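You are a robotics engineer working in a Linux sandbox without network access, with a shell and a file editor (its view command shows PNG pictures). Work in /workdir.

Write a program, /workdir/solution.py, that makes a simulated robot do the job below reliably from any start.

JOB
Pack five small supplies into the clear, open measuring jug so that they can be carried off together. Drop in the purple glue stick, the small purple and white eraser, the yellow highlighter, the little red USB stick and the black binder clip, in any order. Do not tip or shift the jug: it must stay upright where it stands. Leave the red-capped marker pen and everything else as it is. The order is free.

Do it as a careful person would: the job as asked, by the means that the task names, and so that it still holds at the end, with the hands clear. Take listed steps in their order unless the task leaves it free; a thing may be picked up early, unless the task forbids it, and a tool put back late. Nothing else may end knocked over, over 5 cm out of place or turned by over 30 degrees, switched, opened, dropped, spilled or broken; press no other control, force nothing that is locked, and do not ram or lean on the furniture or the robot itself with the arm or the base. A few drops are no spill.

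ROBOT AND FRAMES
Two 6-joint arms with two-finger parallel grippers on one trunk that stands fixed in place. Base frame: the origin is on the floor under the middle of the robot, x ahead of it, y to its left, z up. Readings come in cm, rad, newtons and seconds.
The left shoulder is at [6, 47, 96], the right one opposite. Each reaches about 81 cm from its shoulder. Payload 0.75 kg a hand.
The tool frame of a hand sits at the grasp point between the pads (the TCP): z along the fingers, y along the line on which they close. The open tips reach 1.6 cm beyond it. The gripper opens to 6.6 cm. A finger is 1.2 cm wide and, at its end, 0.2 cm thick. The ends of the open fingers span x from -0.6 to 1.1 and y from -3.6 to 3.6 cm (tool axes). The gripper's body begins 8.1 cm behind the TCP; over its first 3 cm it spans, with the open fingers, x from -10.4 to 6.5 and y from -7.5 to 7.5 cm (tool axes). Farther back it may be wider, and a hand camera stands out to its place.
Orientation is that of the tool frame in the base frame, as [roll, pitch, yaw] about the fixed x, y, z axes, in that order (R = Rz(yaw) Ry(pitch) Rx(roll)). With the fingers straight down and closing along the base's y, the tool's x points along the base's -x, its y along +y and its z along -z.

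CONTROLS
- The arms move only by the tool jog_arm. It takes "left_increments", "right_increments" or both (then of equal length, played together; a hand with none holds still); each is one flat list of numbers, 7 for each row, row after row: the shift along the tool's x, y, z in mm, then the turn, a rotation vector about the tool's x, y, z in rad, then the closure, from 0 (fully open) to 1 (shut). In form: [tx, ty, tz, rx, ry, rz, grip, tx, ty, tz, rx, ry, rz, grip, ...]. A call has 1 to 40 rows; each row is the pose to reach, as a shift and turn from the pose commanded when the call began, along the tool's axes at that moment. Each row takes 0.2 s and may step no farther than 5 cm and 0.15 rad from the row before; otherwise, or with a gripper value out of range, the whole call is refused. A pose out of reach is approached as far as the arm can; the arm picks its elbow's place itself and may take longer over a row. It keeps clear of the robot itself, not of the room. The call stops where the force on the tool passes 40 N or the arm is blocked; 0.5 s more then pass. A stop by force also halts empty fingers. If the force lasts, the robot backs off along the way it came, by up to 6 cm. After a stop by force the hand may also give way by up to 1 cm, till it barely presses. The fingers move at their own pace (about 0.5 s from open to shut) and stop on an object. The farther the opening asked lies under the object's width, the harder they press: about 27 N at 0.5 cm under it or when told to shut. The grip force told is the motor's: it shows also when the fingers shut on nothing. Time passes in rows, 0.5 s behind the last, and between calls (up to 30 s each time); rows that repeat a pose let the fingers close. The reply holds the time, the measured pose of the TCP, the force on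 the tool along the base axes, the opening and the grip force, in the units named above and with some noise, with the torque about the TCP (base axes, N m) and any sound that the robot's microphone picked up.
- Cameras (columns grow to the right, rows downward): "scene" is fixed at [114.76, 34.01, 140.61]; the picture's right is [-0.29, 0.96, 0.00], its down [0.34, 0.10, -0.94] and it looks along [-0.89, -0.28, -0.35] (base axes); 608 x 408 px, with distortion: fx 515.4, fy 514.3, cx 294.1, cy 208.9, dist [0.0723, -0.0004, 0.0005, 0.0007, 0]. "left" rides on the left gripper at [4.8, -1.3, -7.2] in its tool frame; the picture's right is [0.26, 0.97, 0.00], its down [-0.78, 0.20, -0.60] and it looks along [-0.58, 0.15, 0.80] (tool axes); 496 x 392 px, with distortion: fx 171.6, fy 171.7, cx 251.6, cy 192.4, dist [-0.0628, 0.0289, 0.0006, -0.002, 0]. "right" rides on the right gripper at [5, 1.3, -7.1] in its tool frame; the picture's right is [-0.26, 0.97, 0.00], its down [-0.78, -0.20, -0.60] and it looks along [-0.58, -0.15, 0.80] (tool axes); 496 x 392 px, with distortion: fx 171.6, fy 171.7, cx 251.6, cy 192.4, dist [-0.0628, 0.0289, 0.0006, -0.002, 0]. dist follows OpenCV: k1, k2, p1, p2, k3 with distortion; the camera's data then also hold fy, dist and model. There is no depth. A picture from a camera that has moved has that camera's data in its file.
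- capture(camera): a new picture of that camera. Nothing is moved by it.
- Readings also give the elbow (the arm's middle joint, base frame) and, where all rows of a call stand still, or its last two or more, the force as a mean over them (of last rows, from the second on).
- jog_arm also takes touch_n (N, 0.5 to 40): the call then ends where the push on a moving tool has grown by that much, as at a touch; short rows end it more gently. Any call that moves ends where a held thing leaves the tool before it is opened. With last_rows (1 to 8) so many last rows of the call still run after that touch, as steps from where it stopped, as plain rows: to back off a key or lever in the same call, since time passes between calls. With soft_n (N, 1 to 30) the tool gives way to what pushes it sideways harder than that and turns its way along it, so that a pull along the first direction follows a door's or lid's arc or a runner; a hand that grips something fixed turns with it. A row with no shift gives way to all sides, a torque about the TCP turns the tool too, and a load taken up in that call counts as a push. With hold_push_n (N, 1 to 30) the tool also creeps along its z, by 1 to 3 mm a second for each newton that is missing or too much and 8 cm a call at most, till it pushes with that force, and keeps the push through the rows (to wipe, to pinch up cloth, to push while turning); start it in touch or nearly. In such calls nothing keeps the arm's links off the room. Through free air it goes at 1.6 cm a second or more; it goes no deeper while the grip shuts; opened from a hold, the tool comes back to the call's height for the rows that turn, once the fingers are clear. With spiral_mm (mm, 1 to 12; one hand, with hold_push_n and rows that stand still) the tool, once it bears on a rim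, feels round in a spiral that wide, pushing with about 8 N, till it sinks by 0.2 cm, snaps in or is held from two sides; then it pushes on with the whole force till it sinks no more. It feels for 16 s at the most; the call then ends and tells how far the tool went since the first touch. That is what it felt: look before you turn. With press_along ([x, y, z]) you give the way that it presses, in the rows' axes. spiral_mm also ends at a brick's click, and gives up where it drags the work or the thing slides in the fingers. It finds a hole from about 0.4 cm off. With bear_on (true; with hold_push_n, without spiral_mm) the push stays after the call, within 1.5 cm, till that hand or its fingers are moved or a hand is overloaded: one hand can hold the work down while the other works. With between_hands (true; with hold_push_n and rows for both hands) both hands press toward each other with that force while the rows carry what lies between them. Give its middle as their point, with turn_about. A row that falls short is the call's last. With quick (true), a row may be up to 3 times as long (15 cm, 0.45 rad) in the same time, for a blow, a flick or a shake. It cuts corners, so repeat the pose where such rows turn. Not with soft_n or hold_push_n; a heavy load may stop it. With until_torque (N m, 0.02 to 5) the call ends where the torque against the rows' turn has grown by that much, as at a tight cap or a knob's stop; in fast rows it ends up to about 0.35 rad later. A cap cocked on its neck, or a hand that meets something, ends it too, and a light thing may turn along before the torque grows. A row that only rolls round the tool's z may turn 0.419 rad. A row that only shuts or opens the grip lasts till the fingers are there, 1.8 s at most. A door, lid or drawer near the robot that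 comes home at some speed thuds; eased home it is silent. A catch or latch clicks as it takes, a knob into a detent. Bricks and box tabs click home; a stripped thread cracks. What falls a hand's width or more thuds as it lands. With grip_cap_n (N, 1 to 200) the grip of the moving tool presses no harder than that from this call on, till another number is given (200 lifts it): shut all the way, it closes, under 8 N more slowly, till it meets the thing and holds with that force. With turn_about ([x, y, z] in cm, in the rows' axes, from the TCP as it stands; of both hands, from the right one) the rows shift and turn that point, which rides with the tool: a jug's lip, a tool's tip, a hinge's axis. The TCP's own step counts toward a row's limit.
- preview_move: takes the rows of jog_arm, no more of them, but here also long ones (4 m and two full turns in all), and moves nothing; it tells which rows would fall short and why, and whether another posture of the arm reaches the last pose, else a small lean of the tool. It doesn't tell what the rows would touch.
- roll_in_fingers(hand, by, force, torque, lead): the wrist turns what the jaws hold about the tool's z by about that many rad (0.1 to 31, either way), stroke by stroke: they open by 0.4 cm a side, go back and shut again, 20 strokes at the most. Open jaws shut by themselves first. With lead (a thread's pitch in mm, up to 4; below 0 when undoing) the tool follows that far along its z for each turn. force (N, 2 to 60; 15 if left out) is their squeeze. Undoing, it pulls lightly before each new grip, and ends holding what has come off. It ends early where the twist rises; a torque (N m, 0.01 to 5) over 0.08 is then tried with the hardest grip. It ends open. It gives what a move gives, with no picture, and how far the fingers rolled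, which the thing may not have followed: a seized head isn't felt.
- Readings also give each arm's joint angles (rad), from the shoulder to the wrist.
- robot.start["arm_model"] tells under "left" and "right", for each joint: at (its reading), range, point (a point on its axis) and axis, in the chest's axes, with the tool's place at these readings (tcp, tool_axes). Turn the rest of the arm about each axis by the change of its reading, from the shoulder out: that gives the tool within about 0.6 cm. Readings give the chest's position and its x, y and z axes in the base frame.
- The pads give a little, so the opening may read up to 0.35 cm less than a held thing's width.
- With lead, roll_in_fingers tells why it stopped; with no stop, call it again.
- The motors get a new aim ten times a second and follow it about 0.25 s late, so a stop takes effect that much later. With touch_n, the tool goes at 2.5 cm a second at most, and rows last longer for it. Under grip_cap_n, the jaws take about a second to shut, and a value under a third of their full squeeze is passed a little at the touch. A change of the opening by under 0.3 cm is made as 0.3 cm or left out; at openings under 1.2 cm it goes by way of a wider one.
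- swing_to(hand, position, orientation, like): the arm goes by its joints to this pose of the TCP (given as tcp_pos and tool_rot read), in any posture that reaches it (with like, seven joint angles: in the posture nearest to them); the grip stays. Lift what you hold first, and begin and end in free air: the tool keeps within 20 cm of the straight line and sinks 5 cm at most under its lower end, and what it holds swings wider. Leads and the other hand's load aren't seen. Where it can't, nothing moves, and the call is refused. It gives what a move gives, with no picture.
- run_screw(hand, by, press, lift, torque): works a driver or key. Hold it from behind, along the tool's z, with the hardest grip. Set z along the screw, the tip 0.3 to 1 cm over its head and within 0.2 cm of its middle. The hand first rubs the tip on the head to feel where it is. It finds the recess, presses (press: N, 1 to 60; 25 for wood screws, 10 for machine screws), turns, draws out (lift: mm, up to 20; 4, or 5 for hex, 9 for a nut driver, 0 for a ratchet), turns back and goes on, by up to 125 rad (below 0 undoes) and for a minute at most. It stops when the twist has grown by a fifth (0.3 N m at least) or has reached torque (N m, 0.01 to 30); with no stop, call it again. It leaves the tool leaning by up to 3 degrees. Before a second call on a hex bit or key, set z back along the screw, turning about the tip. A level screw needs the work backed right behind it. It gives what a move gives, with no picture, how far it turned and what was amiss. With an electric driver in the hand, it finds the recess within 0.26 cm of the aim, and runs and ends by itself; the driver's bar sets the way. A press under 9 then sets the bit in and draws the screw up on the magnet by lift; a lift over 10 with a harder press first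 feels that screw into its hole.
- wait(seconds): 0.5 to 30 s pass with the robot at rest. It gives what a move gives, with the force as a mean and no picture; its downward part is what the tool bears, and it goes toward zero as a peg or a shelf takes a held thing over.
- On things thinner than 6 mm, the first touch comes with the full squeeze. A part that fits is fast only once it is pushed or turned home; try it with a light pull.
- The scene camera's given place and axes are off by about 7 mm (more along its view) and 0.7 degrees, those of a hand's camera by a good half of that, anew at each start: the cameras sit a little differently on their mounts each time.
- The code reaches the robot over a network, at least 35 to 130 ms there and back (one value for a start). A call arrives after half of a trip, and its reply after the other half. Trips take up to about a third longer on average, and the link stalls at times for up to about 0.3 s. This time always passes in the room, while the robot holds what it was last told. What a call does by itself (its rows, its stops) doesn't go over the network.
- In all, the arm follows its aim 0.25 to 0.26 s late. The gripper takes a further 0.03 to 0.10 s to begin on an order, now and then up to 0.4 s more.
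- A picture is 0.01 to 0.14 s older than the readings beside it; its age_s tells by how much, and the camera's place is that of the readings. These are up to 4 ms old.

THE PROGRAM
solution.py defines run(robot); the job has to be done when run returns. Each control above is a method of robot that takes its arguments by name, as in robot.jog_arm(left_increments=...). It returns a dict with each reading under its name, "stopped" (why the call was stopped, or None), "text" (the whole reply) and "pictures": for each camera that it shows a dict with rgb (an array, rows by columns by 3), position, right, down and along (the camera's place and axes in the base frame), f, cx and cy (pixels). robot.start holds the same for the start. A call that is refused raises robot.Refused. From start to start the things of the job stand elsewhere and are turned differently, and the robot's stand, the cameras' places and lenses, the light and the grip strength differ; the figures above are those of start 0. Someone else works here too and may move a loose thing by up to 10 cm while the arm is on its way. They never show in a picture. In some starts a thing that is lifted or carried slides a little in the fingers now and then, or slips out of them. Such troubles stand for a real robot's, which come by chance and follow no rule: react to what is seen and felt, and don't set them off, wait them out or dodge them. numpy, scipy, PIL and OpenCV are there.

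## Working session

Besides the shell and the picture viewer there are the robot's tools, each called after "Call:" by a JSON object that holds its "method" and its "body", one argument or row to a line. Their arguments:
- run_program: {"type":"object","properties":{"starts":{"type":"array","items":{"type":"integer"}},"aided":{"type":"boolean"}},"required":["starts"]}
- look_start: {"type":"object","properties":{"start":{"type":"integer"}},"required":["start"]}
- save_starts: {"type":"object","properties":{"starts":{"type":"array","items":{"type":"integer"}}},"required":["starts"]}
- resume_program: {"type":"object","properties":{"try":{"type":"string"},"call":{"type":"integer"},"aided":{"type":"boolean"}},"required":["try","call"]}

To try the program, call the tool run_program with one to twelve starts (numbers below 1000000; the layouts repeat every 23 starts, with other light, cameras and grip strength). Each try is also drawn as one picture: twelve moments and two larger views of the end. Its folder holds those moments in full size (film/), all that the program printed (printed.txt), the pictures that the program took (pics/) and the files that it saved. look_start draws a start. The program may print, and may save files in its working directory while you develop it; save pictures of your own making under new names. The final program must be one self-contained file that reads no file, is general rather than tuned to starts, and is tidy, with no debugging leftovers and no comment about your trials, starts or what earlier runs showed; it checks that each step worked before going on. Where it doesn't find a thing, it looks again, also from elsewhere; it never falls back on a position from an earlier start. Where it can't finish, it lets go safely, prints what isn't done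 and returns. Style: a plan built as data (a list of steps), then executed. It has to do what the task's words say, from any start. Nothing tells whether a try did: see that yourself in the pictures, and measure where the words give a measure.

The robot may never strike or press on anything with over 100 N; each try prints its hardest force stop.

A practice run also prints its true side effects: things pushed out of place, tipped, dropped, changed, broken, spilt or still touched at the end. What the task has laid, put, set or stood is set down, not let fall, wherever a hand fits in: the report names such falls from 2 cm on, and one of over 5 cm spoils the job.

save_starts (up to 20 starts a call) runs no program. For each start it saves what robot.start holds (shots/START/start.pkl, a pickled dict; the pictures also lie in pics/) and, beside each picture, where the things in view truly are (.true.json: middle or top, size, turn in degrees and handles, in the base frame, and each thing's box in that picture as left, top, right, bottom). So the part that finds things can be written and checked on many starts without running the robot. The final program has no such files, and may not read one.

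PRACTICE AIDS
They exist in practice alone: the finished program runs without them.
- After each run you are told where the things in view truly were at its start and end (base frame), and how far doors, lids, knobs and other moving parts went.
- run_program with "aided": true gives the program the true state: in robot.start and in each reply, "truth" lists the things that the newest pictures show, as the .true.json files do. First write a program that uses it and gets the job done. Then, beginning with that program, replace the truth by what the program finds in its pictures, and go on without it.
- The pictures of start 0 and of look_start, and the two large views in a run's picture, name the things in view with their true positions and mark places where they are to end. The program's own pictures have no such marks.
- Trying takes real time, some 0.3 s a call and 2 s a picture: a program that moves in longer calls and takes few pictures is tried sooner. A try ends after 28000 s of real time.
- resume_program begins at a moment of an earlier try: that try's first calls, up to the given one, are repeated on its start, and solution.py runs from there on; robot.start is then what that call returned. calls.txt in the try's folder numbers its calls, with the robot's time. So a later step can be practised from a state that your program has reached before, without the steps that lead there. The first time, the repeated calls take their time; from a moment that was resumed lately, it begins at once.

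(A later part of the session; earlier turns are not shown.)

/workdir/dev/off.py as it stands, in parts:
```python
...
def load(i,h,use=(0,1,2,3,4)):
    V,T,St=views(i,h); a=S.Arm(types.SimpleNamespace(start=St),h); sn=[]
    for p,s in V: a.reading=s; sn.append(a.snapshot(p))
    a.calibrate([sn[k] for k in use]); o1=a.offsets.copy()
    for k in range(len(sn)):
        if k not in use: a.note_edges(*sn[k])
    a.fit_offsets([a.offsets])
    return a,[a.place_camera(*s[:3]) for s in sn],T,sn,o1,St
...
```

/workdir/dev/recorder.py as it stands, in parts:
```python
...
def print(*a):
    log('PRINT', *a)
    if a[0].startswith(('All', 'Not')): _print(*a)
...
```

View /workdir/pics/y.png

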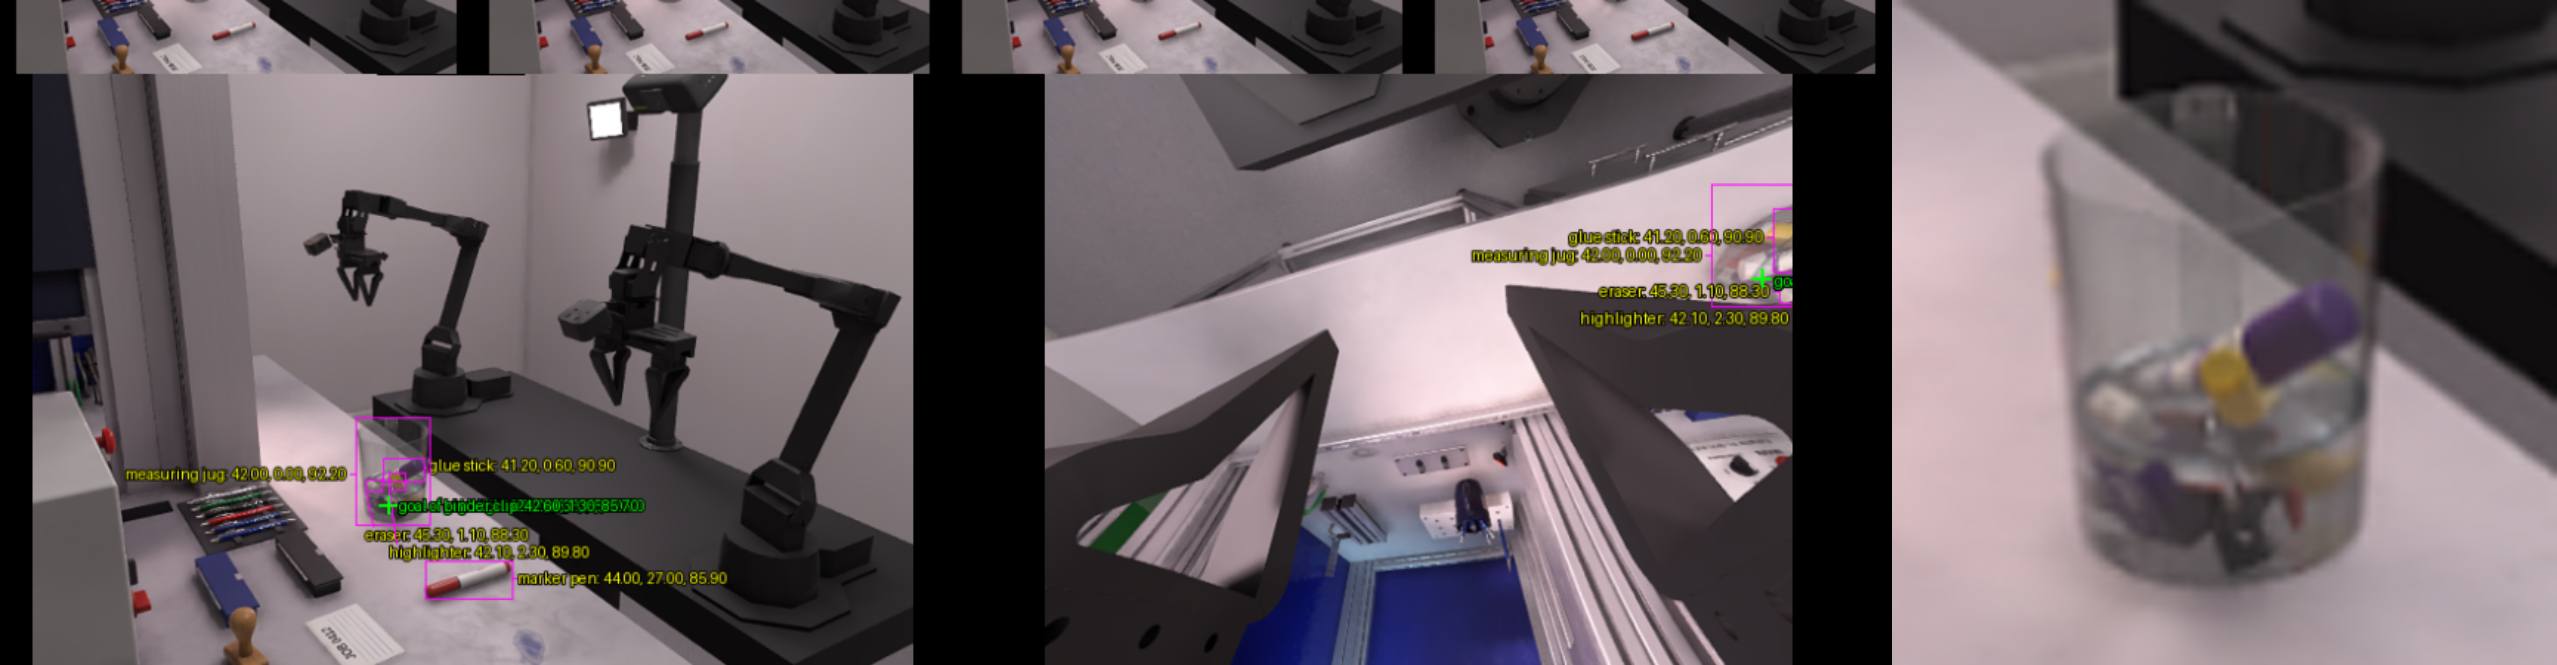

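Call:
{"method": "run_program", "body": {
  "starts": [4600,4601,4602,4603,4604,4605,4606,4607,4608,4609,4610]
}}

```text
start 4600: the program ran to its end; ended at 261 s after 184 calls; force stops 0; side effects: none; picture: runs/023_start4600/film.png
truly, at the start (base frame, cm): glue stick middle [52.4, 4.6, 89.8], turned -77.0 degrees; measuring jug middle [37.0, 2.2, 92.2], turned 82.0 degrees; eraser middle [35.3, 15.9, 85.6], turned -24.0 degrees; highlighter middle [49.6, -26.7, 85.8], turned 139.0 degrees; usb stick middle [33.3, -14.5, 85.4], turned -41.0 degrees; binder clip middle [39.0, -35.0, 85.8], turned 177.0 degrees; marker pen middle [44.0, 27.0, 85.9], turned 0.0 degrees
truly, at the end (base frame, cm): glue stick middle [36.9, -0.2, 91.7], turned -49.0 degrees; measuring jug middle [37.0, 2.2, 92.2], turned 82.0 degrees; highlighter middle [37.2, 0.9, 90.0], turned 63.0 degrees; binder clip middle [34.2, 1.5, 92.1], turned -163.0 degrees; marker pen middle [44.0, 27.0, 85.9], turned 0.0 degrees
truly, parts that move: pen case lid turns from 0 (shut) to 100 (open) degrees: -0 at the start, -0 to -0 on the way, -0 at the end; pen case lid turns from 0 (shut) to 100 (open) degrees: -0 at the start, -0 to -0 on the way, -0 at the end; pen case lid turns from 0 (shut) to 100 (open) degrees: -0 at the start, -0 to -0 on the way, -0 at the end; pen button slides from 0 (shut) to 5 (open) mm: -0 at the start, -0 to -0 on the way, -0 at the end; top drawer unit drawer slides from 0 (shut) to 455 (open) mm: 0 at the start, 0 to 0 on the way, 0 at the end; emergency stop slides from 0 (shut) to 8 (open) mm: 0 at the start, 0 to 0 on the way, 0 at the end; main switch turns from 0 (shut) to 90 (open) degrees: 90 at the start, 90 to 90 on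 the way, 90 at the end
hover: the hand has no room at the USB stick
All five supplies are in the jug.

start 4601: the program ran to its end; ended at 299 s after 211 calls; force stops 0; side effects: none; picture: runs/023_start4601/film.png
truly, at the start (base frame, cm): glue stick middle [54.0, 20.9, 89.8], turned -160.0 degrees; measuring jug middle [41.0, -0.2, 92.2], turned -73.0 degrees; eraser middle [34.3, 24.5, 85.6], turned -83.0 degrees; highlighter middle [47.8, -30.7, 85.8], turned -61.0 degrees; usb stick middle [33.3, -24.2, 85.4], turned 129.0 degrees; binder clip middle [39.3, -22.6, 85.8], turned 177.0 degrees; marker pen middle [44.0, 27.0, 85.9], turned 0.0 degrees
truly, at the end (base frame, cm): glue stick middle [39.1, 0.4, 91.6], turned -149.0 degrees; measuring jug middle [41.0, -0.2, 92.2], turned -73.0 degrees; highlighter middle [40.5, 1.5, 90.0], turned -120.0 degrees; binder clip middle [41.0, -1.0, 92.2], turned 6.0 degrees; marker pen middle [44.0, 27.0, 85.9], turned 0.0 degrees
truly, parts that move: pen case lid turns from 0 (shut) to 100 (open) degrees: -0 at the start, -0 to -0 on the way, -0 at the end; pen case lid turns from 0 (shut) to 100 (open) degrees: -0 at the start, -0 to -0 on the way, -0 at the end; pen case lid turns from 0 (shut) to 100 (open) degrees: -0 at the start, -0 to -0 on the way, -0 at the end; pen button slides from 0 (shut) to 5 (open) mm: -0 at the start, -0 to -0 on the way, -0 at the end; main switch turns from 0 (shut) to 90 (open) degrees: 90 at the start, 90 to 90 on the way, 90 at the end
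All five supplies are in the jug.

start 4602: the program ran to its end; ended at 261 s after 180 calls; force stops 0; side effects: none; picture: runs/023_start4602/film.png
truly, at the start (base frame, cm): glue stick middle [53.9, 25.2, 89.8], turned 132.0 degrees; measuring jug middle [39.2, 3.9, 92.2], turned 176.0 degrees; eraser middle [35.8, 18.0, 85.6], turned -47.0 degrees; highlighter middle [50.6, -22.3, 85.8], turned 54.0 degrees; usb stick middle [39.6, -17.3, 85.4], turned 29.0 degrees; binder clip middle [33.7, -24.3, 85.8], turned 75.0 degrees; marker pen middle [44.0, 32.0, 85.9], turned 0.0 degrees
truly, at the end (base frame, cm): glue stick middle [39.5, 2.4, 89.6], turned 141.0 degrees; measuring jug middle [39.2, 3.9, 92.2], turned 176.0 degrees; eraser middle [38.6, 5.9, 88.2], turned -136.0 degrees; highlighter middle [41.8, 3.7, 90.1], turned -107.0 degrees; binder clip middle [43.6, 5.4, 89.1], turned 68.0 degrees; marker pen middle [44.0, 32.0, 85.9], turned 0.0 degrees
truly, parts that move: pen case lid turns from 0 (shut) to 100 (open) degrees: -0 at the start, -0 to -0 on the way, -0 at the end; pen case lid turns from 0 (shut) to 100 (open) degrees: -0 at the start, -0 to -0 on the way, -0 at the end; pen case lid turns from 0 (shut) to 100 (open) degrees: -0 at the start, -0 to -0 on the way, -0 at the end; pen button slides from 0 (shut) to 5 (open) mm: -0 at the start, -0 to -0 on the way, -0 at the end; main switch turns from 0 (shut) to 90 (open) degrees: 90 at the start, 90 to 90 on the way, 90 at the end
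All five supplies are in the jug.

start 4603: the program ran to its end; ended at 329 s after 232 calls; force stops 0; side effects: none; picture: runs/023_start4603/film.png
truly, at the start (base frame, cm): glue stick middle [56.1, 9.4, 89.8], turned -129.0 degrees; measuring jug middle [45.3, -5.4, 92.2], turned 3.0 degrees; eraser middle [55.0, 16.3, 85.6], turned 74.0 degrees; highlighter middle [58.7, -16.0, 85.8], turned -86.0 degrees; usb stick middle [40.2, -18.2, 85.4], turned 97.0 degrees; binder clip middle [41.7, -31.5, 85.8], turned 121.0 degrees; marker pen middle [49.0, 22.0, 85.9], turned 0.0 degrees
truly, at the end (base frame, cm): glue stick middle [42.3, -5.9, 91.6], turned -158.0 degrees; measuring jug middle [45.3, -5.4, 92.2], turned 3.0 degrees; eraser middle [45.7, -7.8, 88.4], turned 129.0 degrees; highlighter middle [43.7, -5.2, 90.0], turned 52.0 degrees; marker pen middle [49.0, 22.0, 85.9], turned 0.0 degrees
truly, parts that move: pen case lid turns from 0 (shut) to 100 (open) degrees: -0 at the start, -0 to -0 on the way, -0 at the end; emergency stop slides from 0 (shut) to 8 (open) mm: 0 at the start, 0 to 0 on the way, 0 at the end; pen button slides from 0 (shut) to 5 (open) mm: -0 at the start, -0 to -0 on the way, -0 at the end; pen case lid turns from 0 (shut) to 100 (open) degrees: -0 at the start, -0 to -0 on the way, -0 at the end; pen case lid turns from 0 (shut) to 100 (open) degrees: -0 at the start, -0 to -0 on the way, -0 at the end
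close_in: the USB stick is not where it was
All five supplies are in the jug.

start 4604: the program ran to its end; ended at 279 s after 195 calls; force stops 0; side effects: none; picture: runs/023_start4604/film.png
truly, at the start (base frame, cm): glue stick middle [43.7, 17.8, 89.8], turned 83.0 degrees; measuring jug middle [42.1, -1.4, 92.2], turned -4.0 degrees; eraser middle [44.2, 11.9, 85.6], turned 97.0 degrees; highlighter middle [48.8, -27.2, 85.8], turned 95.0 degrees; usb stick middle [38.3, -15.7, 85.4], turned 42.0 degrees; binder clip middle [40.4, -22.8, 85.8], turned -15.0 degrees; marker pen middle [44.0, 27.0, 85.9], turned 0.0 degrees
truly, at the end (base frame, cm): glue stick middle [39.1, -0.9, 91.7], turned 138.0 degrees; measuring jug middle [42.0, -1.4, 92.2], turned -4.0 degrees; highlighter middle [40.7, -1.2, 90.0], turned 55.0 degrees; marker pen middle [44.0, 27.0, 85.9], turned 0.0 degrees
truly, parts that move: pen case lid turns from 0 (shut) to 100 (open) degrees: -0 at the start, -0 to -0 on the way, -0 at the end; pen case lid turns from 0 (shut) to 100 (open) degrees: -0 at the start, -0 to -0 on the way, -0 at the end; pen case lid turns from 0 (shut) to 100 (open) degrees: -0 at the start, -0 to -0 on the way, -0 at the end; emergency stop slides from 0 (shut) to 8 (open) mm: 0 at the start, 0 to 0 on the way, 0 at the end; main switch turns from 0 (shut) to 90 (open) degrees: 90 at the start, 90 to 90 on the way, 90 at the end
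close_in: the highlighter is not where it was
All five supplies are in the jug.

start 4605: the program ran to its end; ended at 284 s after 201 calls; force stops 0; side effects: none; picture: runs/023_start4605/film.png
truly, at the start (base frame, cm): glue stick middle [55.1, 15.3, 89.8], turned -168.0 degrees; measuring jug middle [41.0, 3.1, 92.2], turned 164.0 degrees; eraser middle [38.9, 16.5, 85.6], turned 135.0 degrees; highlighter middle [48.6, -10.4, 85.8], turned 162.0 degrees; usb stick middle [38.1, -12.7, 85.4], turned 171.0 degrees; binder clip middle [52.3, -23.4, 85.8], turned 85.0 degrees; marker pen middle [44.0, 32.0, 85.9], turned 0.0 degrees
truly, at the end (base frame, cm): glue stick middle [41.5, 3.6, 89.2], turned 141.0 degrees; measuring jug middle [41.0, 3.1, 92.2], turned 164.0 degrees; eraser middle [40.0, 1.4, 89.5], turned 120.0 degrees; highlighter middle [43.1, 2.4, 90.1], turned 53.0 degrees; usb stick middle [41.7, 0.7, 91.1], turned -104.0 degrees; binder clip middle [39.0, -0.5, 92.1], turned -55.0 degrees; marker pen middle [44.0, 32.0, 85.9], turned 0.0 degrees
truly, parts that move: pen case lid turns from 0 (shut) to 100 (open) degrees: -0 at the start, -0 to -0 on the way, -0 at the end; pen case lid turns from 0 (shut) to 100 (open) degrees: -0 at the start, -0 to -0 on the way, -0 at the end; pen case lid turns from 0 (shut) to 100 (open) degrees: -0 at the start, -0 to -0 on the way, -0 at the end; pen button slides from 0 (shut) to 5 (open) mm: -0 at the start, -0 to -0 on the way, -0 at the end; main switch turns from 0 (shut) to 90 (open) degrees: 90 at the start, 90 to 90 on the way, 90 at the end
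All five supplies are in the jug.

start 4606: the program ran to its end; ended at 265 s after 178 calls; force stops 0; side effects: none; picture: runs/023_start4606/film.png
truly, at the start (base frame, cm): glue stick middle [56.3, 25.7, 89.8], turned -166.0 degrees; measuring jug middle [45.5, 6.8, 92.2], turned -126.0 degrees; eraser middle [31.5, 21.8, 85.6], turned 94.0 degrees; highlighter middle [43.3, -12.3, 85.8], turned -120.0 degrees; usb stick middle [34.8, -14.7, 85.4], turned 49.0 degrees; binder clip middle [49.3, -30.3, 85.8], turned -10.0 degrees; marker pen middle [44.0, 27.0, 85.9], turned 0.0 degrees
truly, at the end (base frame, cm): glue stick middle [46.6, 6.9, 91.2], turned -108.0 degrees; measuring jug middle [45.5, 6.8, 92.2], turned -126.0 degrees; highlighter middle [47.0, 8.2, 89.7], turned 59.0 degrees; marker pen middle [44.0, 27.0, 85.9], turned 0.0 degrees
truly, parts that move: pen case lid turns from 0 (shut) to 100 (open) degrees: -0 at the start, -0 to -0 on the way, -0 at the end; pen case lid turns from 0 (shut) to 100 (open) degrees: -0 at the start, -0 to -0 on the way, -0 at the end; pen case lid turns from 0 (shut) to 100 (open) degrees: -0 at the start, -0 to -0 on the way, -0 at the end; main switch turns from 0 (shut) to 90 (open) degrees: 90 at the start, 90 to 90 on the way, 90 at the end; emergency stop slides from 0 (shut) to 8 (open) mm: 0 at the start, 0 to 0 on the way, 0 at the end
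All five supplies are in the jug.

start 4607: the program ran to its end; ended at 982 s after 626 calls; force stops 2, the hardest at 42 N; side effects: jug was pushed out of place; picture: runs/023_start4607/film.png
truly, at the start (base frame, cm): glue stick middle [54.5, 3.8, 89.8], turned -113.0 degrees; measuring jug middle [41.0, -7.9, 92.2], turned 2.0 degrees; eraser middle [33.3, 4.5, 85.6], turned -121.0 degrees; highlighter middle [52.4, -37.4, 85.8], turned -59.0 degrees; usb stick middle [46.1, -24.2, 85.4], turned 135.0 degrees; binder clip middle [37.7, -25.6, 85.8], turned -25.0 degrees; marker pen middle [44.0, 22.0, 85.9], turned 0.0 degrees
truly, at the end (base frame, cm): glue stick middle [58.9, 0.6, 89.9], turned -92.0 degrees; measuring jug middle [53.8, 1.4, 92.2], turned -12.0 degrees; highlighter middle [52.6, 1.9, 89.9], turned -125.0 degrees; marker pen middle [44.0, 22.0, 85.9], turned 0.0 degrees
truly, parts that move: pen case lid turns from 0 (shut) to 100 (open) degrees: -0 at the start, -0 to -0 on the way, -0 at the end; pen case lid turns from 0 (shut) to 100 (open) degrees: -0 at the start, -0 to -0 on the way, -0 at the end; pen case lid turns from 0 (shut) to 100 (open) degrees: -0 at the start, -0 to -0 on the way, -0 at the end; pen button slides from 0 (shut) to 5 (open) mm: -0 at the start, -0 to -0 on the way, -0 at the end; main switch turns from 0 (shut) to 90 (open) degrees: 90 at the start, 90 to 90 on the way, 90 at the end; pen case lid turns from 0 (shut) to 100 (open) degrees: -0 at the start, -0 to -0 on the way, -0 at the end; pen case lid turns from 0 (shut) to 100 (open) degrees: -0 at the start, -0 to -0 on the way, -0 at the end; top drawer unit drawer slides from 0 (shut) to 455 (open) mm: 0 at the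 start, 0 to 0 on the way, 0 at the end
carry: stopped in row 8 (right hand): the held thing left the tool; the commanded pose is now the measured one
choose_grasp: no hand can get at the highlighter
choose_grasp: no hand can get at the highlighter
carry: the jug is not to be seen
close_in: the glue stick is not where it was
grip: stopped in row 4 (left hand): the force on the tool passed its limit at 40 N (the readings are from after the stop); the commanded pose is now the measured one
grip: stopped in row 3 (left hand): the force on the tool passed its limit at 42 N (the readings are from after the stop); the commanded pose is now the measured one
hover: the glue stick does not show well where it was
carry: the jug is not to be seen
hover: the eraser does not show well where it was
carry: the jug is not to be seen
close_in: the binder clip is not where it was
choose_grasp: no hand can get at the glue stick
choose_grasp: no hand can get at the glue stick
find: the glue stick is not to be seen on the table
find: the glue stick is not to be seen on the table
find: the glue stick is not to be seen on the table
find: the glue stick is not to be seen on the table
choose_grasp: no hand can get at the glue stick
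find: the glue stick is not to be seen on the table
Not done: still to pack: glue stick

start 4608: the program ran to its end; ended at 318 s after 216 calls; force stops 0; side effects: none; picture: runs/023_start4608/film.png
truly, at the start (base frame, cm): glue stick middle [53.0, 14.2, 89.8], turned 152.0 degrees; measuring jug middle [39.6, 1.6, 92.2], turned -118.0 degrees; eraser middle [33.3, 20.3, 85.6], turned -99.0 degrees; highlighter middle [43.3, -23.7, 85.8], turned -35.0 degrees; usb stick middle [41.3, -13.0, 85.4], turned 179.0 degrees; binder clip middle [40.6, -34.3, 85.8], turned 166.0 degrees; marker pen middle [44.0, 32.0, 85.9], turned 0.0 degrees
truly, at the end (base frame, cm): glue stick middle [40.8, 2.0, 91.3], turned 116.0 degrees; measuring jug middle [39.6, 1.6, 92.2], turned -118.0 degrees; highlighter middle [40.5, 3.3, 89.7], turned -118.0 degrees; binder clip middle [38.2, 2.7, 91.4], turned -43.0 degrees; marker pen middle [44.0, 32.0, 85.9], turned 0.0 degrees
truly, parts that move: pen case lid turns from 0 (shut) to 100 (open) degrees: -0 at the start, -0 to -0 on the way, -0 at the end; pen case lid turns from 0 (shut) to 100 (open) degrees: -0 at the start, -0 to -0 on the way, -0 at the end; pen case lid turns from 0 (shut) to 100 (open) degrees: -0 at the start, -0 to -0 on the way, -0 at the end; pen button slides from 0 (shut) to 5 (open) mm: -0 at the start, -0 to -0 on the way, -0 at the end; main switch turns from 0 (shut) to 90 (open) degrees: 90 at the start, 90 to 90 on the way, 90 at the end
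close_in: the USB stick is not where it was
hover: the binder clip lies otherwise than it did
All five supplies are in the jug.

start 4609: the program ran to its end; ended at 308 s after 200 calls; force stops 0; side effects: none; picture: runs/023_start4609/film.png
truly, at the start (base frame, cm): glue stick middle [34.5, 12.1, 89.8], turned -138.0 degrees; measuring jug middle [41.7, -1.1, 92.2], turned -168.0 degrees; eraser middle [42.8, 21.5, 85.6], turned -95.0 degrees; highlighter middle [48.8, -16.7, 85.8], turned 69.0 degrees; usb stick middle [32.3, -20.4, 85.4], turned -126.0 degrees; binder clip middle [51.5, -28.7, 85.8], turned 32.0 degrees; marker pen middle [44.0, 27.0, 85.9], turned 0.0 degrees
truly, at the end (base frame, cm): glue stick middle [41.8, -0.4, 91.6], turned -162.0 degrees; measuring jug middle [41.7, -1.1, 92.2], turned -168.0 degrees; highlighter middle [43.3, -0.7, 89.9], turned -122.0 degrees; binder clip middle [44.3, -4.0, 89.9], turned -82.0 degrees; marker pen middle [44.0, 27.0, 85.9], turned 0.0 degrees
truly, parts that move: pen case lid turns from 0 (shut) to 100 (open) degrees: -0 at the start, -0 to -0 on the way, -0 at the end; pen case lid turns from 0 (shut) to 100 (open) degrees: -0 at the start, -0 to -0 on the way, -0 at the end; pen case lid turns from 0 (shut) to 100 (open) degrees: -0 at the start, -0 to -0 on the way, -0 at the end; pen button slides from 0 (shut) to 5 (open) mm: -0 at the start, -0 to -0 on the way, -0 at the end; main switch turns from 0 (shut) to 90 (open) degrees: 90 at the start, 90 to 90 on the way, 90 at the end
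All five supplies are in the jug.

start 4610: the program ran to its end; ended at 265 s after 172 calls; force stops 0; side effects: none; picture: runs/023_start4610/film.png
truly, at the start (base frame, cm): glue stick middle [54.2, 17.4, 89.8], turned 115.0 degrees; measuring jug middle [36.7, -9.4, 92.2], turned -3.0 degrees; eraser middle [34.4, 9.2, 85.6], turned -19.0 degrees; highlighter middle [49.8, -33.1, 85.8], turned 52.0 degrees; usb stick middle [51.1, -22.5, 85.4], turned 72.0 degrees; binder clip middle [34.7, -40.2, 85.8], turned -169.0 degrees; marker pen middle [44.0, 22.0, 85.9], turned 0.0 degrees
truly, at the end (base frame, cm): glue stick middle [34.7, -9.3, 92.0], turned 12.0 degrees; measuring jug middle [36.6, -9.4, 92.2], turned -3.0 degrees; eraser middle [38.6, -9.7, 88.7], turned -104.0 degrees; highlighter middle [35.6, -9.4, 90.0], turned -133.0 degrees; usb stick middle [36.3, -11.4, 92.4], turned 63.0 degrees; binder clip middle [37.7, -11.6, 93.0], turned 155.0 degrees; marker pen middle [44.0, 22.0, 85.9], turned 0.0 degrees
truly, parts that move: pen case lid turns from 0 (shut) to 100 (open) degrees: -0 at the start, -0 to -0 on the way, -0 at the end; pen case lid turns from 0 (shut) to 100 (open) degrees: -0 at the start, -0 to -0 on the way, -0 at the end; pen case lid turns from 0 (shut) to 100 (open) degrees: -0 at the start, -0 to -0 on the way, -0 at the end; pen button slides from 0 (shut) to 5 (open) mm: -0 at the start, -0 to -0 on the way, -0 at the end; main switch turns from 0 (shut) to 90 (open) degrees: 90 at the start, 90 to 90 on the way, 90 at the end; top drawer unit drawer slides from 0 (shut) to 455 (open) mm: 0 at the start, 0 to 0 on the way, 0 at the end
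All five supplies are in the jug.
```

View /workdir/runs/023_start4607/film.png

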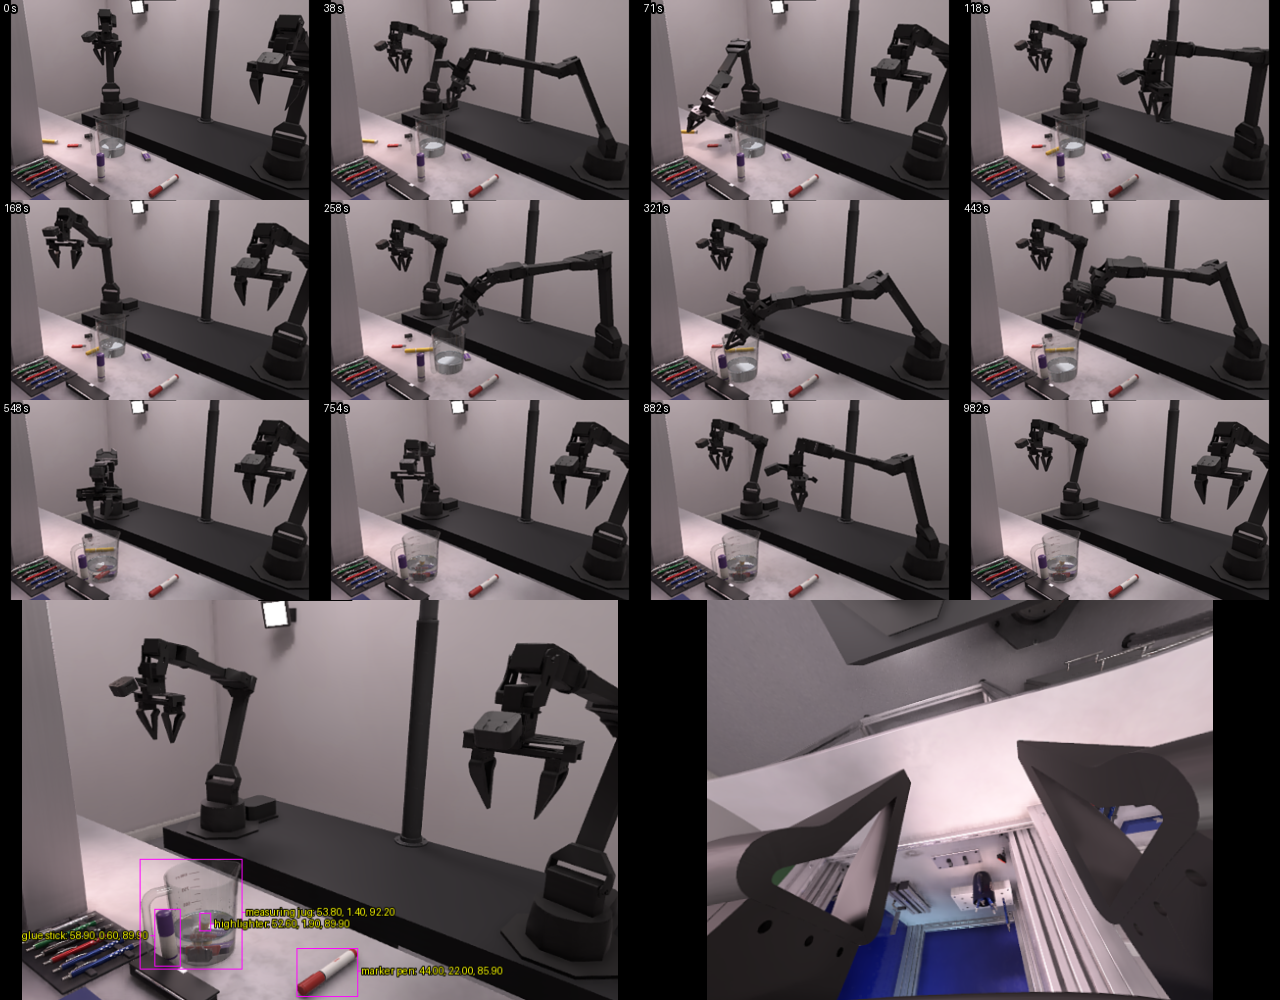

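```bash
cd /workdir/dev; cat pics.py calls.py recorder.py; python - <<'E'
import glob,json
for f in sorted(glob.glob('/workdir/runs/023_start4607/pics/*.json'))[:62]:
    d=json.load(open(f)); print(f.split('/')[-1][:-5],[round(v) for v in d['position']],end='; ')
E
head -100 ../runs/023_start4607/calls.txt | awk '{printf "%s:%s%s ",$1,$2,substr($4,1,1)}'
```

```text
from lib import *
import sys,glob
ims=[]
for arg in sys.argv[1:]:
    run,sel=arg.split(':'); L=pickle.load(open(glob.glob('/workdir/runs/%s/log.pkl'%run)[0],'rb'))
    for part in sel.split(','):
        a,b=(part.split('-')*2)[:2]
        for i in range(int(a),min(int(b)+1,len(L))):
            if L[i][0]=='capture':
                im=cv2.resize(np.array(list(L[i][2]['pictures'].values())[0]['rgb']),(496,392)); cv2.putText(im,'%s %d'%(run,i),(4,380),0,.7,(255,255,0),2); ims.append(im)
n=3 if len(ims)<=9 else 4 if len(ims)<=16 else 5
g=grid(ims,min(n,len(ims))); f=min(1,1500/g.shape[1]); save('z',cv2.resize(g,None,fx=f,fy=f,interpolation=cv2.INTER_AREA))
import sys,pickle,glob,numpy as np
np.set_printoptions(precision=2,suppress=True,linewidth=200)
L=pickle.load(open(glob.glob('/workdir/runs/%s/log.pkl'%sys.argv[1])[0],'rb'))
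for i in range(int(sys.argv[2]),min(len(L),int(sys.argv[3])+1)):
    n,k,o=L[i]
    if n!='jog_arm' or isinstance(o,str): print(i,n,o if isinstance(o,str) else k); continue
    h='left' if 'left_increments' in k else 'right'; r=np.reshape(k[h+'_increments'],(-1,7))
    print(i,'%.1f'%o['time_s'],h[0],len(r),np.array(o[h+'_tcp_pos']),np.degrees(o[h+'_tool_rot']).round(),'F',np.round(o[h+'_ft_force']),'w',o[h+'_grip_width'],np.array(o[h+'_joint angles'])[[0,1,3,4,5,6]],(o['stopped'] or '')[:60])


# dev only
import pickle as _pk, time as _tm, traceback as _tb
np.set_printoptions(precision=2, suppress=True, linewidth=200)
_LOG = []; _T = {}
_N = [0, 0.0]
_print = print
def log(*a):
    _LOG.append('%3d %5.1f ' % tuple(_N) + ' '.join('%.2f' % x if isinstance(x, float) else str(x) for x in a))
def print(*a):
    log('PRINT', *a)
    if a[0].startswith(('All', 'Not')): _print(*a)
_identify = identify
def identify(*a):
    f = _identify(*a)
    log('    saw', ' '.join('%s%d(%.1f,%.1f)%.2f' % (n[:3], FORMS.index(t.form), *t.xy, q) for n, (t, q) in f.items()))
    return f
class _Rec:
    def __init__(s, r): s.r = r; s.start = r.start; s.Refused = r.Refused; s.calls = [('start', {}, r.start)]
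    def __getattr__(s, n):
        def f(**k):
            try: o = getattr(s.r, n)(**k)
            except s.Refused as e:
                s.calls.append((n, k, str(e))); raise
            s.calls.append((n, k, o)); _N[0] = len(s.calls) - 1; _N[1] = o.get('time_s', _N[1])
            if o.get('stopped') and 'touch_n' not in k: log('STOP', o['stopped'])
            ex = [l for l in o.get('text', '').split('\n') if l and not l.startswith(('left', 'right', 'time', 'chest', 'stop'))]
            if ex and n != 'capture': log('TEXT', ex)
            for t in o.get('truth', []):
                if t['name'] not in ('glue stick','measuring jug','eraser','highlighter','usb stick','binder clip','marker pen'): continue
                p = np.array([*t['centre'], t.get('yaw', 0) / 10, t.get('tilt', 0) / 10]); m = t['name']
                if m not in _T or np.abs(p - _T[m]).max() > 0.09:
                    if 'pen ' not in m and 'blank' not in m: log('      truth', m, p * [1, 1, 1, 10, 10])
                    _T[m] = p
            return o
        return f
_run = run
def run(robot):
    r = _Rec(robot); t = _tm.process_time()
    try: _run(r)
    except Exception: _print(_tb.format_exc()[-700:]); log(_tb.format_exc())
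    finally:
        _print('setbacks', sum('PRINT' in l for l in _LOG) - 1, 'cpu %.0f' % (_tm.process_time() - t))
        open('log.txt', 'w').write('\n'.join(_LOG) + '\n'); _pk.dump(r.calls, open('log.pkl', 'wb'))
000_left [25, 46, 123]; 000_right [22, -22, 126]; 000_scene [102, 67, 137]; 001_left [25, 46, 123]; 003_left [26, 37, 119]; 005_left [33, 44, 118]; 008_left [28, 22, 119]; 010_left [40, 35, 120]; 013_left [37, 20, 118]; 014_right [22, -22, 126]; 018_right [26, -37, 119]; 020_right [32, -45, 119]; 022_right [28, -22, 119]; 025_right [40, -35, 120]; 027_right [37, -21, 118]; 031_left [25, 13, 111]; 034_left [30, 4, 112]; 038_right [21, -26, 112]; 040_right [28, -19, 111]; 044_right [41, -32, 109]; 046_right [46, -35, 100]; 060_right [35, -33, 127]; 063_right [36, -17, 116]; 065_right [33, -15, 115]; 067_right [40, -19, 115]; 070_right [32, -30, 116]; 072_right [34, -34, 129]; 076_left [29, 10, 114]; 079_left [38, 11, 112]; 081_left [33, 15, 115]; 083_left [40, 19, 115]; 086_left [32, 28, 117]; 088_left [43, 29, 117]; 090_left [33, 42, 116]; 093_left [44, 42, 117]; 097_right [36, -18, 116]; 099_right [32, -16, 116]; 101_right [40, -18, 115]; 104_right [30, -9, 114]; 106_right [32, -29, 116]; 108_right [38, -12, 113]; 111_right [37, -31, 125]; 116_right [48, -29, 106]; 118_right [47, -24, 97]; 127_right [35, -22, 112]; 130_right [43, -30, 120]; 132_right [47, -32, 121]; 134_right [31, -26, 113]; 136_right [24, -21, 113]; 153_left [41, 16, 107]; 155_left [45, 12, 100]; 159_left [42, 13, 110]; 161_left [39, 15, 113]; 163_left [41, 23, 116]; 166_left [30, 13, 117]; 168_left [33, 21, 115]; 172_left [39, 10, 107]; 174_left [44, 7, 100]; 184_left [42, 13, 110]; 186_left [38, 12, 112]; 188_left [40, 19, 115]; 190_left [29, 10, 116]; 1:0.1c 2:1.5j 3:1.7c 4:3.3j 5:3.5c 6:6.1j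 7:6.2c 8:9.3j 9:9.4c 10:11.2j 11:11.4c 12:11.8c 13:14.9j 14:16.9j 15:17.0c 16:18.5j 17:18.6c 18:21.3j 19:21.4c 20:24.5j 21:24.6c 22:26.4j 23:26.6c 24:32.4j 25:36.0j 26:36.2c 27:38.0j 28:38.1c 29:42.6j 30:45.2j 31:45.4c 32:47.2j 33:47.3c 34:58.8j 35:60.2j 36:60.3c 37:62.8j 38:62.9c 39:64.5j 40:66.7j 41:67.5j 42:69.0j 43:70.7j 44:71.7j 45:74.4j 46:75.8j 47:79.0j 48:80.4j 49:80.6c 50:93.6j 51:93.7c 52:95.1j 53:95.3c 54:97.3j 55:97.4c 56:100.0j 57:100.2c 58:102.6j 59:102.7c 60:105.4j 61:109.3j 62:109.4c 63:111.4j 64:111.5c 65:113.4j 66:113.6c 67:115.5j 68:115.7c 69:118.1j 70:118.2c 71:120.5j 72:120.6c 73:123.4j 74:123.6c 75:125.7j 76:125.8c 77:147.2j 78:150.5j 79:150.6c 80:152.3j 81:152.4c 82:154.6j 83:154.7c 84:157.4j 85:157.5c 86:160.9j 87:161.0c 88:164.1j 89:164.2c 90:167.7j 91:167.8c 92:195.2j 93:196.3j 94:197.7j 95:197.8c 96:200.2j 97:200.3c 98:202.0j 99:204.2j 100:205.1j 
```

```bash
cd /workdir/dev; cat > fpics.py <<'E'
import sys,glob,cv2,numpy as np
r=glob.glob('/workdir/runs/'+sys.argv[1])[0]; a,b=int(sys.argv[2]),int(sys.argv[3]); ims=[]
for f in sorted(glob.glob(r+'/pics/*.png')):
    n=f.split('/')[-1]
    if a<=int(n[:3])<=b:
        im=cv2.resize(cv2.imread(f),(496,392)); cv2.putText(im,n[:-4],(4,380),0,.8,(0,255,255),2); ims.append(im)
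k=4 if len(ims)>9 else 3
ims+=[ims[0]*0]*(-len(ims)%k)
cv2.imwrite('/workdir/pics/y.png',np.vstack([np.hstack(ims[i:i+k]) for i in range(0,len(ims),k)]))
E
python fpics.py '023_start4607' 104 155; sed -n 92,130p ../runs/023_start4607/calls.txt | awk '{printf "%s:%s%s ",$1,$2,substr($4,1,1)}'
```

```text
92:195.2j 93:196.3j 94:197.7j 95:197.8c 96:200.2j 97:200.3c 98:202.0j 99:204.2j 100:205.1j 101:206.5j 102:209.6j 103:210.6j 104:215.1j 105:215.2c 106:217.6j 107:217.8c 108:219.9j 109:220.0c 110:223.6j 111:223.7c 112:226.1j 113:226.2c 114:231.4j 115:233.5j 116:235.7j 117:237.1j 118:239.4j 119:240.2j 120:242.1j 121:244.4j 122:245.4j 123:250.8j 124:252.6j 125:256.6j 126:257.8j 127:257.9c 128:260.2j 129:260.3c 130:261.9j 
```

View /workdir/pics/y.png

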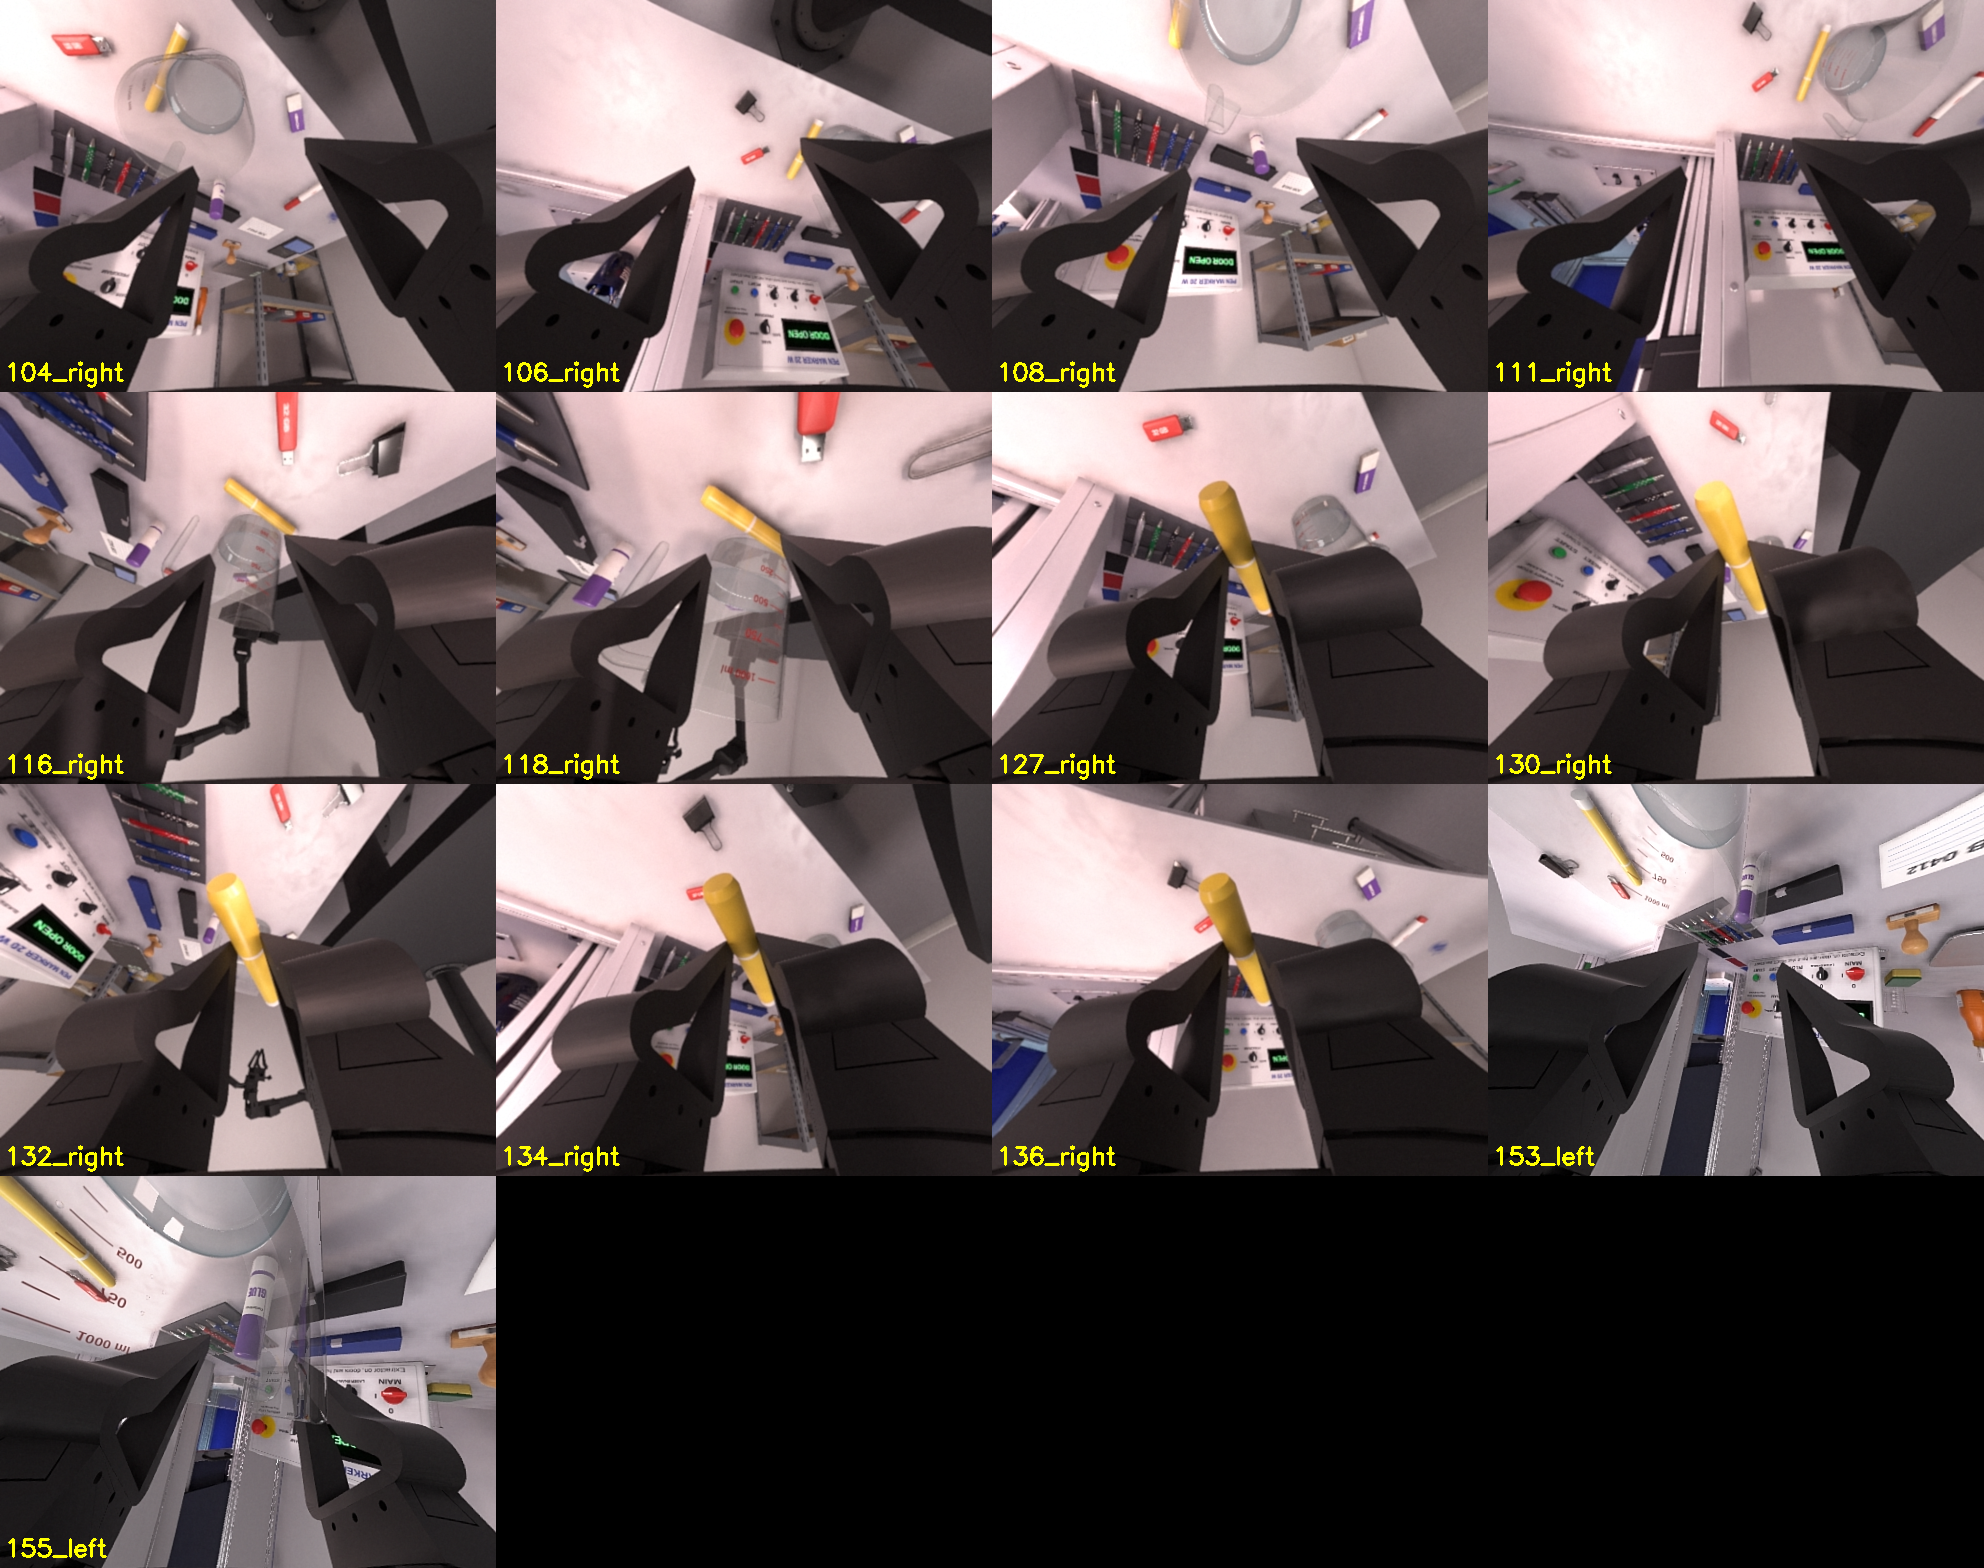

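```bash
cd /workdir/dev; cat > probe.py <<'E'
import cv2, numpy as np
def run(robot):
    s = robot.start
    for h in ('left','right'): print(h, s[h+'_tcp_pos'], np.degrees(s[h+'_tool_rot']).round(), s[h+'_ft_force'], s[h+'_joint angles'], s[h+'_elbow'])
    o = robot.capture(camera='scene')
    cv2.imwrite('probe.png', np.array(o['pictures']['scene']['rgb'])[..., ::-1])
E
cp probe.py /workdir/solution.py
```

```text
(no output)
```

Call:
{"method": "resume_program", "body": {
  "try": "023_start4607",
  "call": 101,
  "aided": true
}}

```text
start 4607: the program ran to its end; ended at 207 s after 1 calls; force stops 0; side effects: jug was pushed out of place; highlighter is still touched; picture: runs/024_start4607/film.png
truly, at the start (base frame, cm): glue stick middle [54.5, 3.8, 89.8], turned -113.0 degrees; measuring jug middle [41.0, -7.9, 92.2], turned 2.0 degrees; eraser middle [33.3, 4.5, 85.6], turned -121.0 degrees; highlighter middle [52.4, -37.4, 85.8], turned -59.0 degrees; usb stick middle [46.1, -24.2, 85.4], turned 135.0 degrees; binder clip middle [37.7, -25.6, 85.8], turned -25.0 degrees; marker pen middle [44.0, 22.0, 85.9], turned 0.0 degrees
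truly, at the end (base frame, cm): glue stick middle [54.5, 3.8, 89.8], turned -113.0 degrees; measuring jug middle [44.6, 5.6, 92.2], turned 13.0 degrees; eraser middle [33.3, 4.5, 85.6], turned -121.0 degrees; highlighter middle [41.9, -12.4, 85.8], turned -40.0 degrees; usb stick middle [45.3, -22.4, 85.4], turned 136.0 degrees; binder clip middle [37.7, -25.6, 85.8], turned -25.0 degrees; pen tray middle [65.5, -15.0, 85.5], turned -90.0 degrees; blank ballpoint pen middle [64.9, -13.6, 86.2], turned 90.0 degrees; blank ballpoint pen middle [64.9, -16.5, 86.2], turned -90.0 degrees; blank ballpoint pen middle [64.9, -10.5, 86.2], turned -90.0 degrees; blank ballpoint pen middle [64.9, -19.6, 86.2], turned 90.0 degrees; blank ballpoint pen middle [64.9, -7.5, 86.2], turned -90.0 degrees; blank ballpoint pen middle [64.9, -22.5, 86.2], turned -90.0 degrees; pen case lid middle [61.8, 6.0, 86.9], turned to -0.0 degrees (shut 0.0, open 100.0); pen case middle [62.0, 6.0, 85.8], turned -90.0 degrees; pen button middle [71.8, -13.6, 86.0], slid to -0.0 (shut 0.0, open 0.5)
truly, parts that move: pen case lid turns from 0 (shut) to 100 (open) degrees: -0 at the start, -0 to -0 on the way, -0 at the end; pen case lid turns from 0 (shut) to 100 (open) degrees: -0 at the start, -0 to -0 on the way, -0 at the end; pen case lid turns from 0 (shut) to 100 (open) degrees: -0 at the start, -0 to -0 on the way, -0 at the end; pen button slides from 0 (shut) to 5 (open) mm: -0 at the start, -0 to -0 on the way, -0 at the end
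left [27.96, 42.26, 114.04] [178.  -0. 179.] [2.6, -1.0, 0.0] [0.25, -0.4, 0.0, 1.698, -0.042, 1.855, 0.215] [0.01, 48.51, 126.01]
right [43.45, -14.3, 87.44] [-159.   20.  -37.] [-11.3, -7.1, 2.8] [0.548, 0.464, 0.0, 1.637, 0.576, 0.885, -2.222] [22.0, -37.32, 120.21]
```

Call:
{"method": "resume_program", "body": {
  "try": "023_start4607",
  "call": 103,
  "aided": true
}}

```text
start 4607: the program ran to its end; ended at 211 s after 1 calls; force stops 0; side effects: jug was pushed out of place; highlighter is still touched; picture: runs/025_start4607/film.png
truly, at the start (base frame, cm): glue stick middle [54.5, 3.8, 89.8], turned -113.0 degrees; measuring jug middle [41.0, -7.9, 92.2], turned 2.0 degrees; eraser middle [33.3, 4.5, 85.6], turned -121.0 degrees; highlighter middle [52.4, -37.4, 85.8], turned -59.0 degrees; usb stick middle [46.1, -24.2, 85.4], turned 135.0 degrees; binder clip middle [37.7, -25.6, 85.8], turned -25.0 degrees; marker pen middle [44.0, 22.0, 85.9], turned 0.0 degrees
truly, at the end (base frame, cm): glue stick middle [54.5, 3.8, 89.8], turned -113.0 degrees; measuring jug middle [44.6, 5.6, 92.2], turned 13.0 degrees; eraser middle [33.3, 4.5, 85.6], turned -121.0 degrees; highlighter middle [43.0, -20.6, 100.7], turned -40.0 degrees; usb stick middle [45.3, -22.4, 85.4], turned 136.0 degrees; binder clip middle [37.7, -25.6, 85.8], turned -25.0 degrees; blank ballpoint pen middle [64.9, -22.5, 86.2], turned -90.0 degrees; blank ballpoint pen middle [64.9, -19.6, 86.2], turned 90.0 degrees; blank ballpoint pen middle [64.9, -16.5, 86.2], turned -90.0 degrees; pen tray middle [65.5, -15.0, 85.5], turned -90.0 degrees; blank ballpoint pen middle [64.9, -13.6, 86.2], turned 90.0 degrees; blank ballpoint pen middle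 [64.9, -10.5, 86.2], turned -90.0 degrees; blank ballpoint pen middle [64.9, -7.5, 86.2], turned -90.0 degrees; pen button middle [71.8, -22.5, 86.0], slid to -0.0 (shut 0.0, open 0.5); pen button middle [71.8, -19.6, 86.0], slid to -0.0 (shut 0.0, open 0.5); pen button middle [71.8, -16.5, 86.0], slid to -0.0 (shut 0.0, open 0.5)
truly, parts that move: pen case lid turns from 0 (shut) to 100 (open) degrees: -0 at the start, -0 to -0 on the way, -0 at the end; pen button slides from 0 (shut) to 5 (open) mm: -0 at the start, -0 to -0 on the way, -0 at the end
left [27.95, 42.26, 114.05] [178.  -0. 179.] [2.5, -1.0, 0.0] [0.25, -0.4, 0.0, 1.698, -0.042, 1.855, 0.215] [-0.01, 48.49, 125.99]
right [44.52, -22.48, 102.44] [-159.   20.  -37.] [1.6, 1.1, -7.8] [0.367, 0.216, 0.0, 1.489, 0.489, 1.314, -2.157] [17.39, -42.59, 124.01]
```

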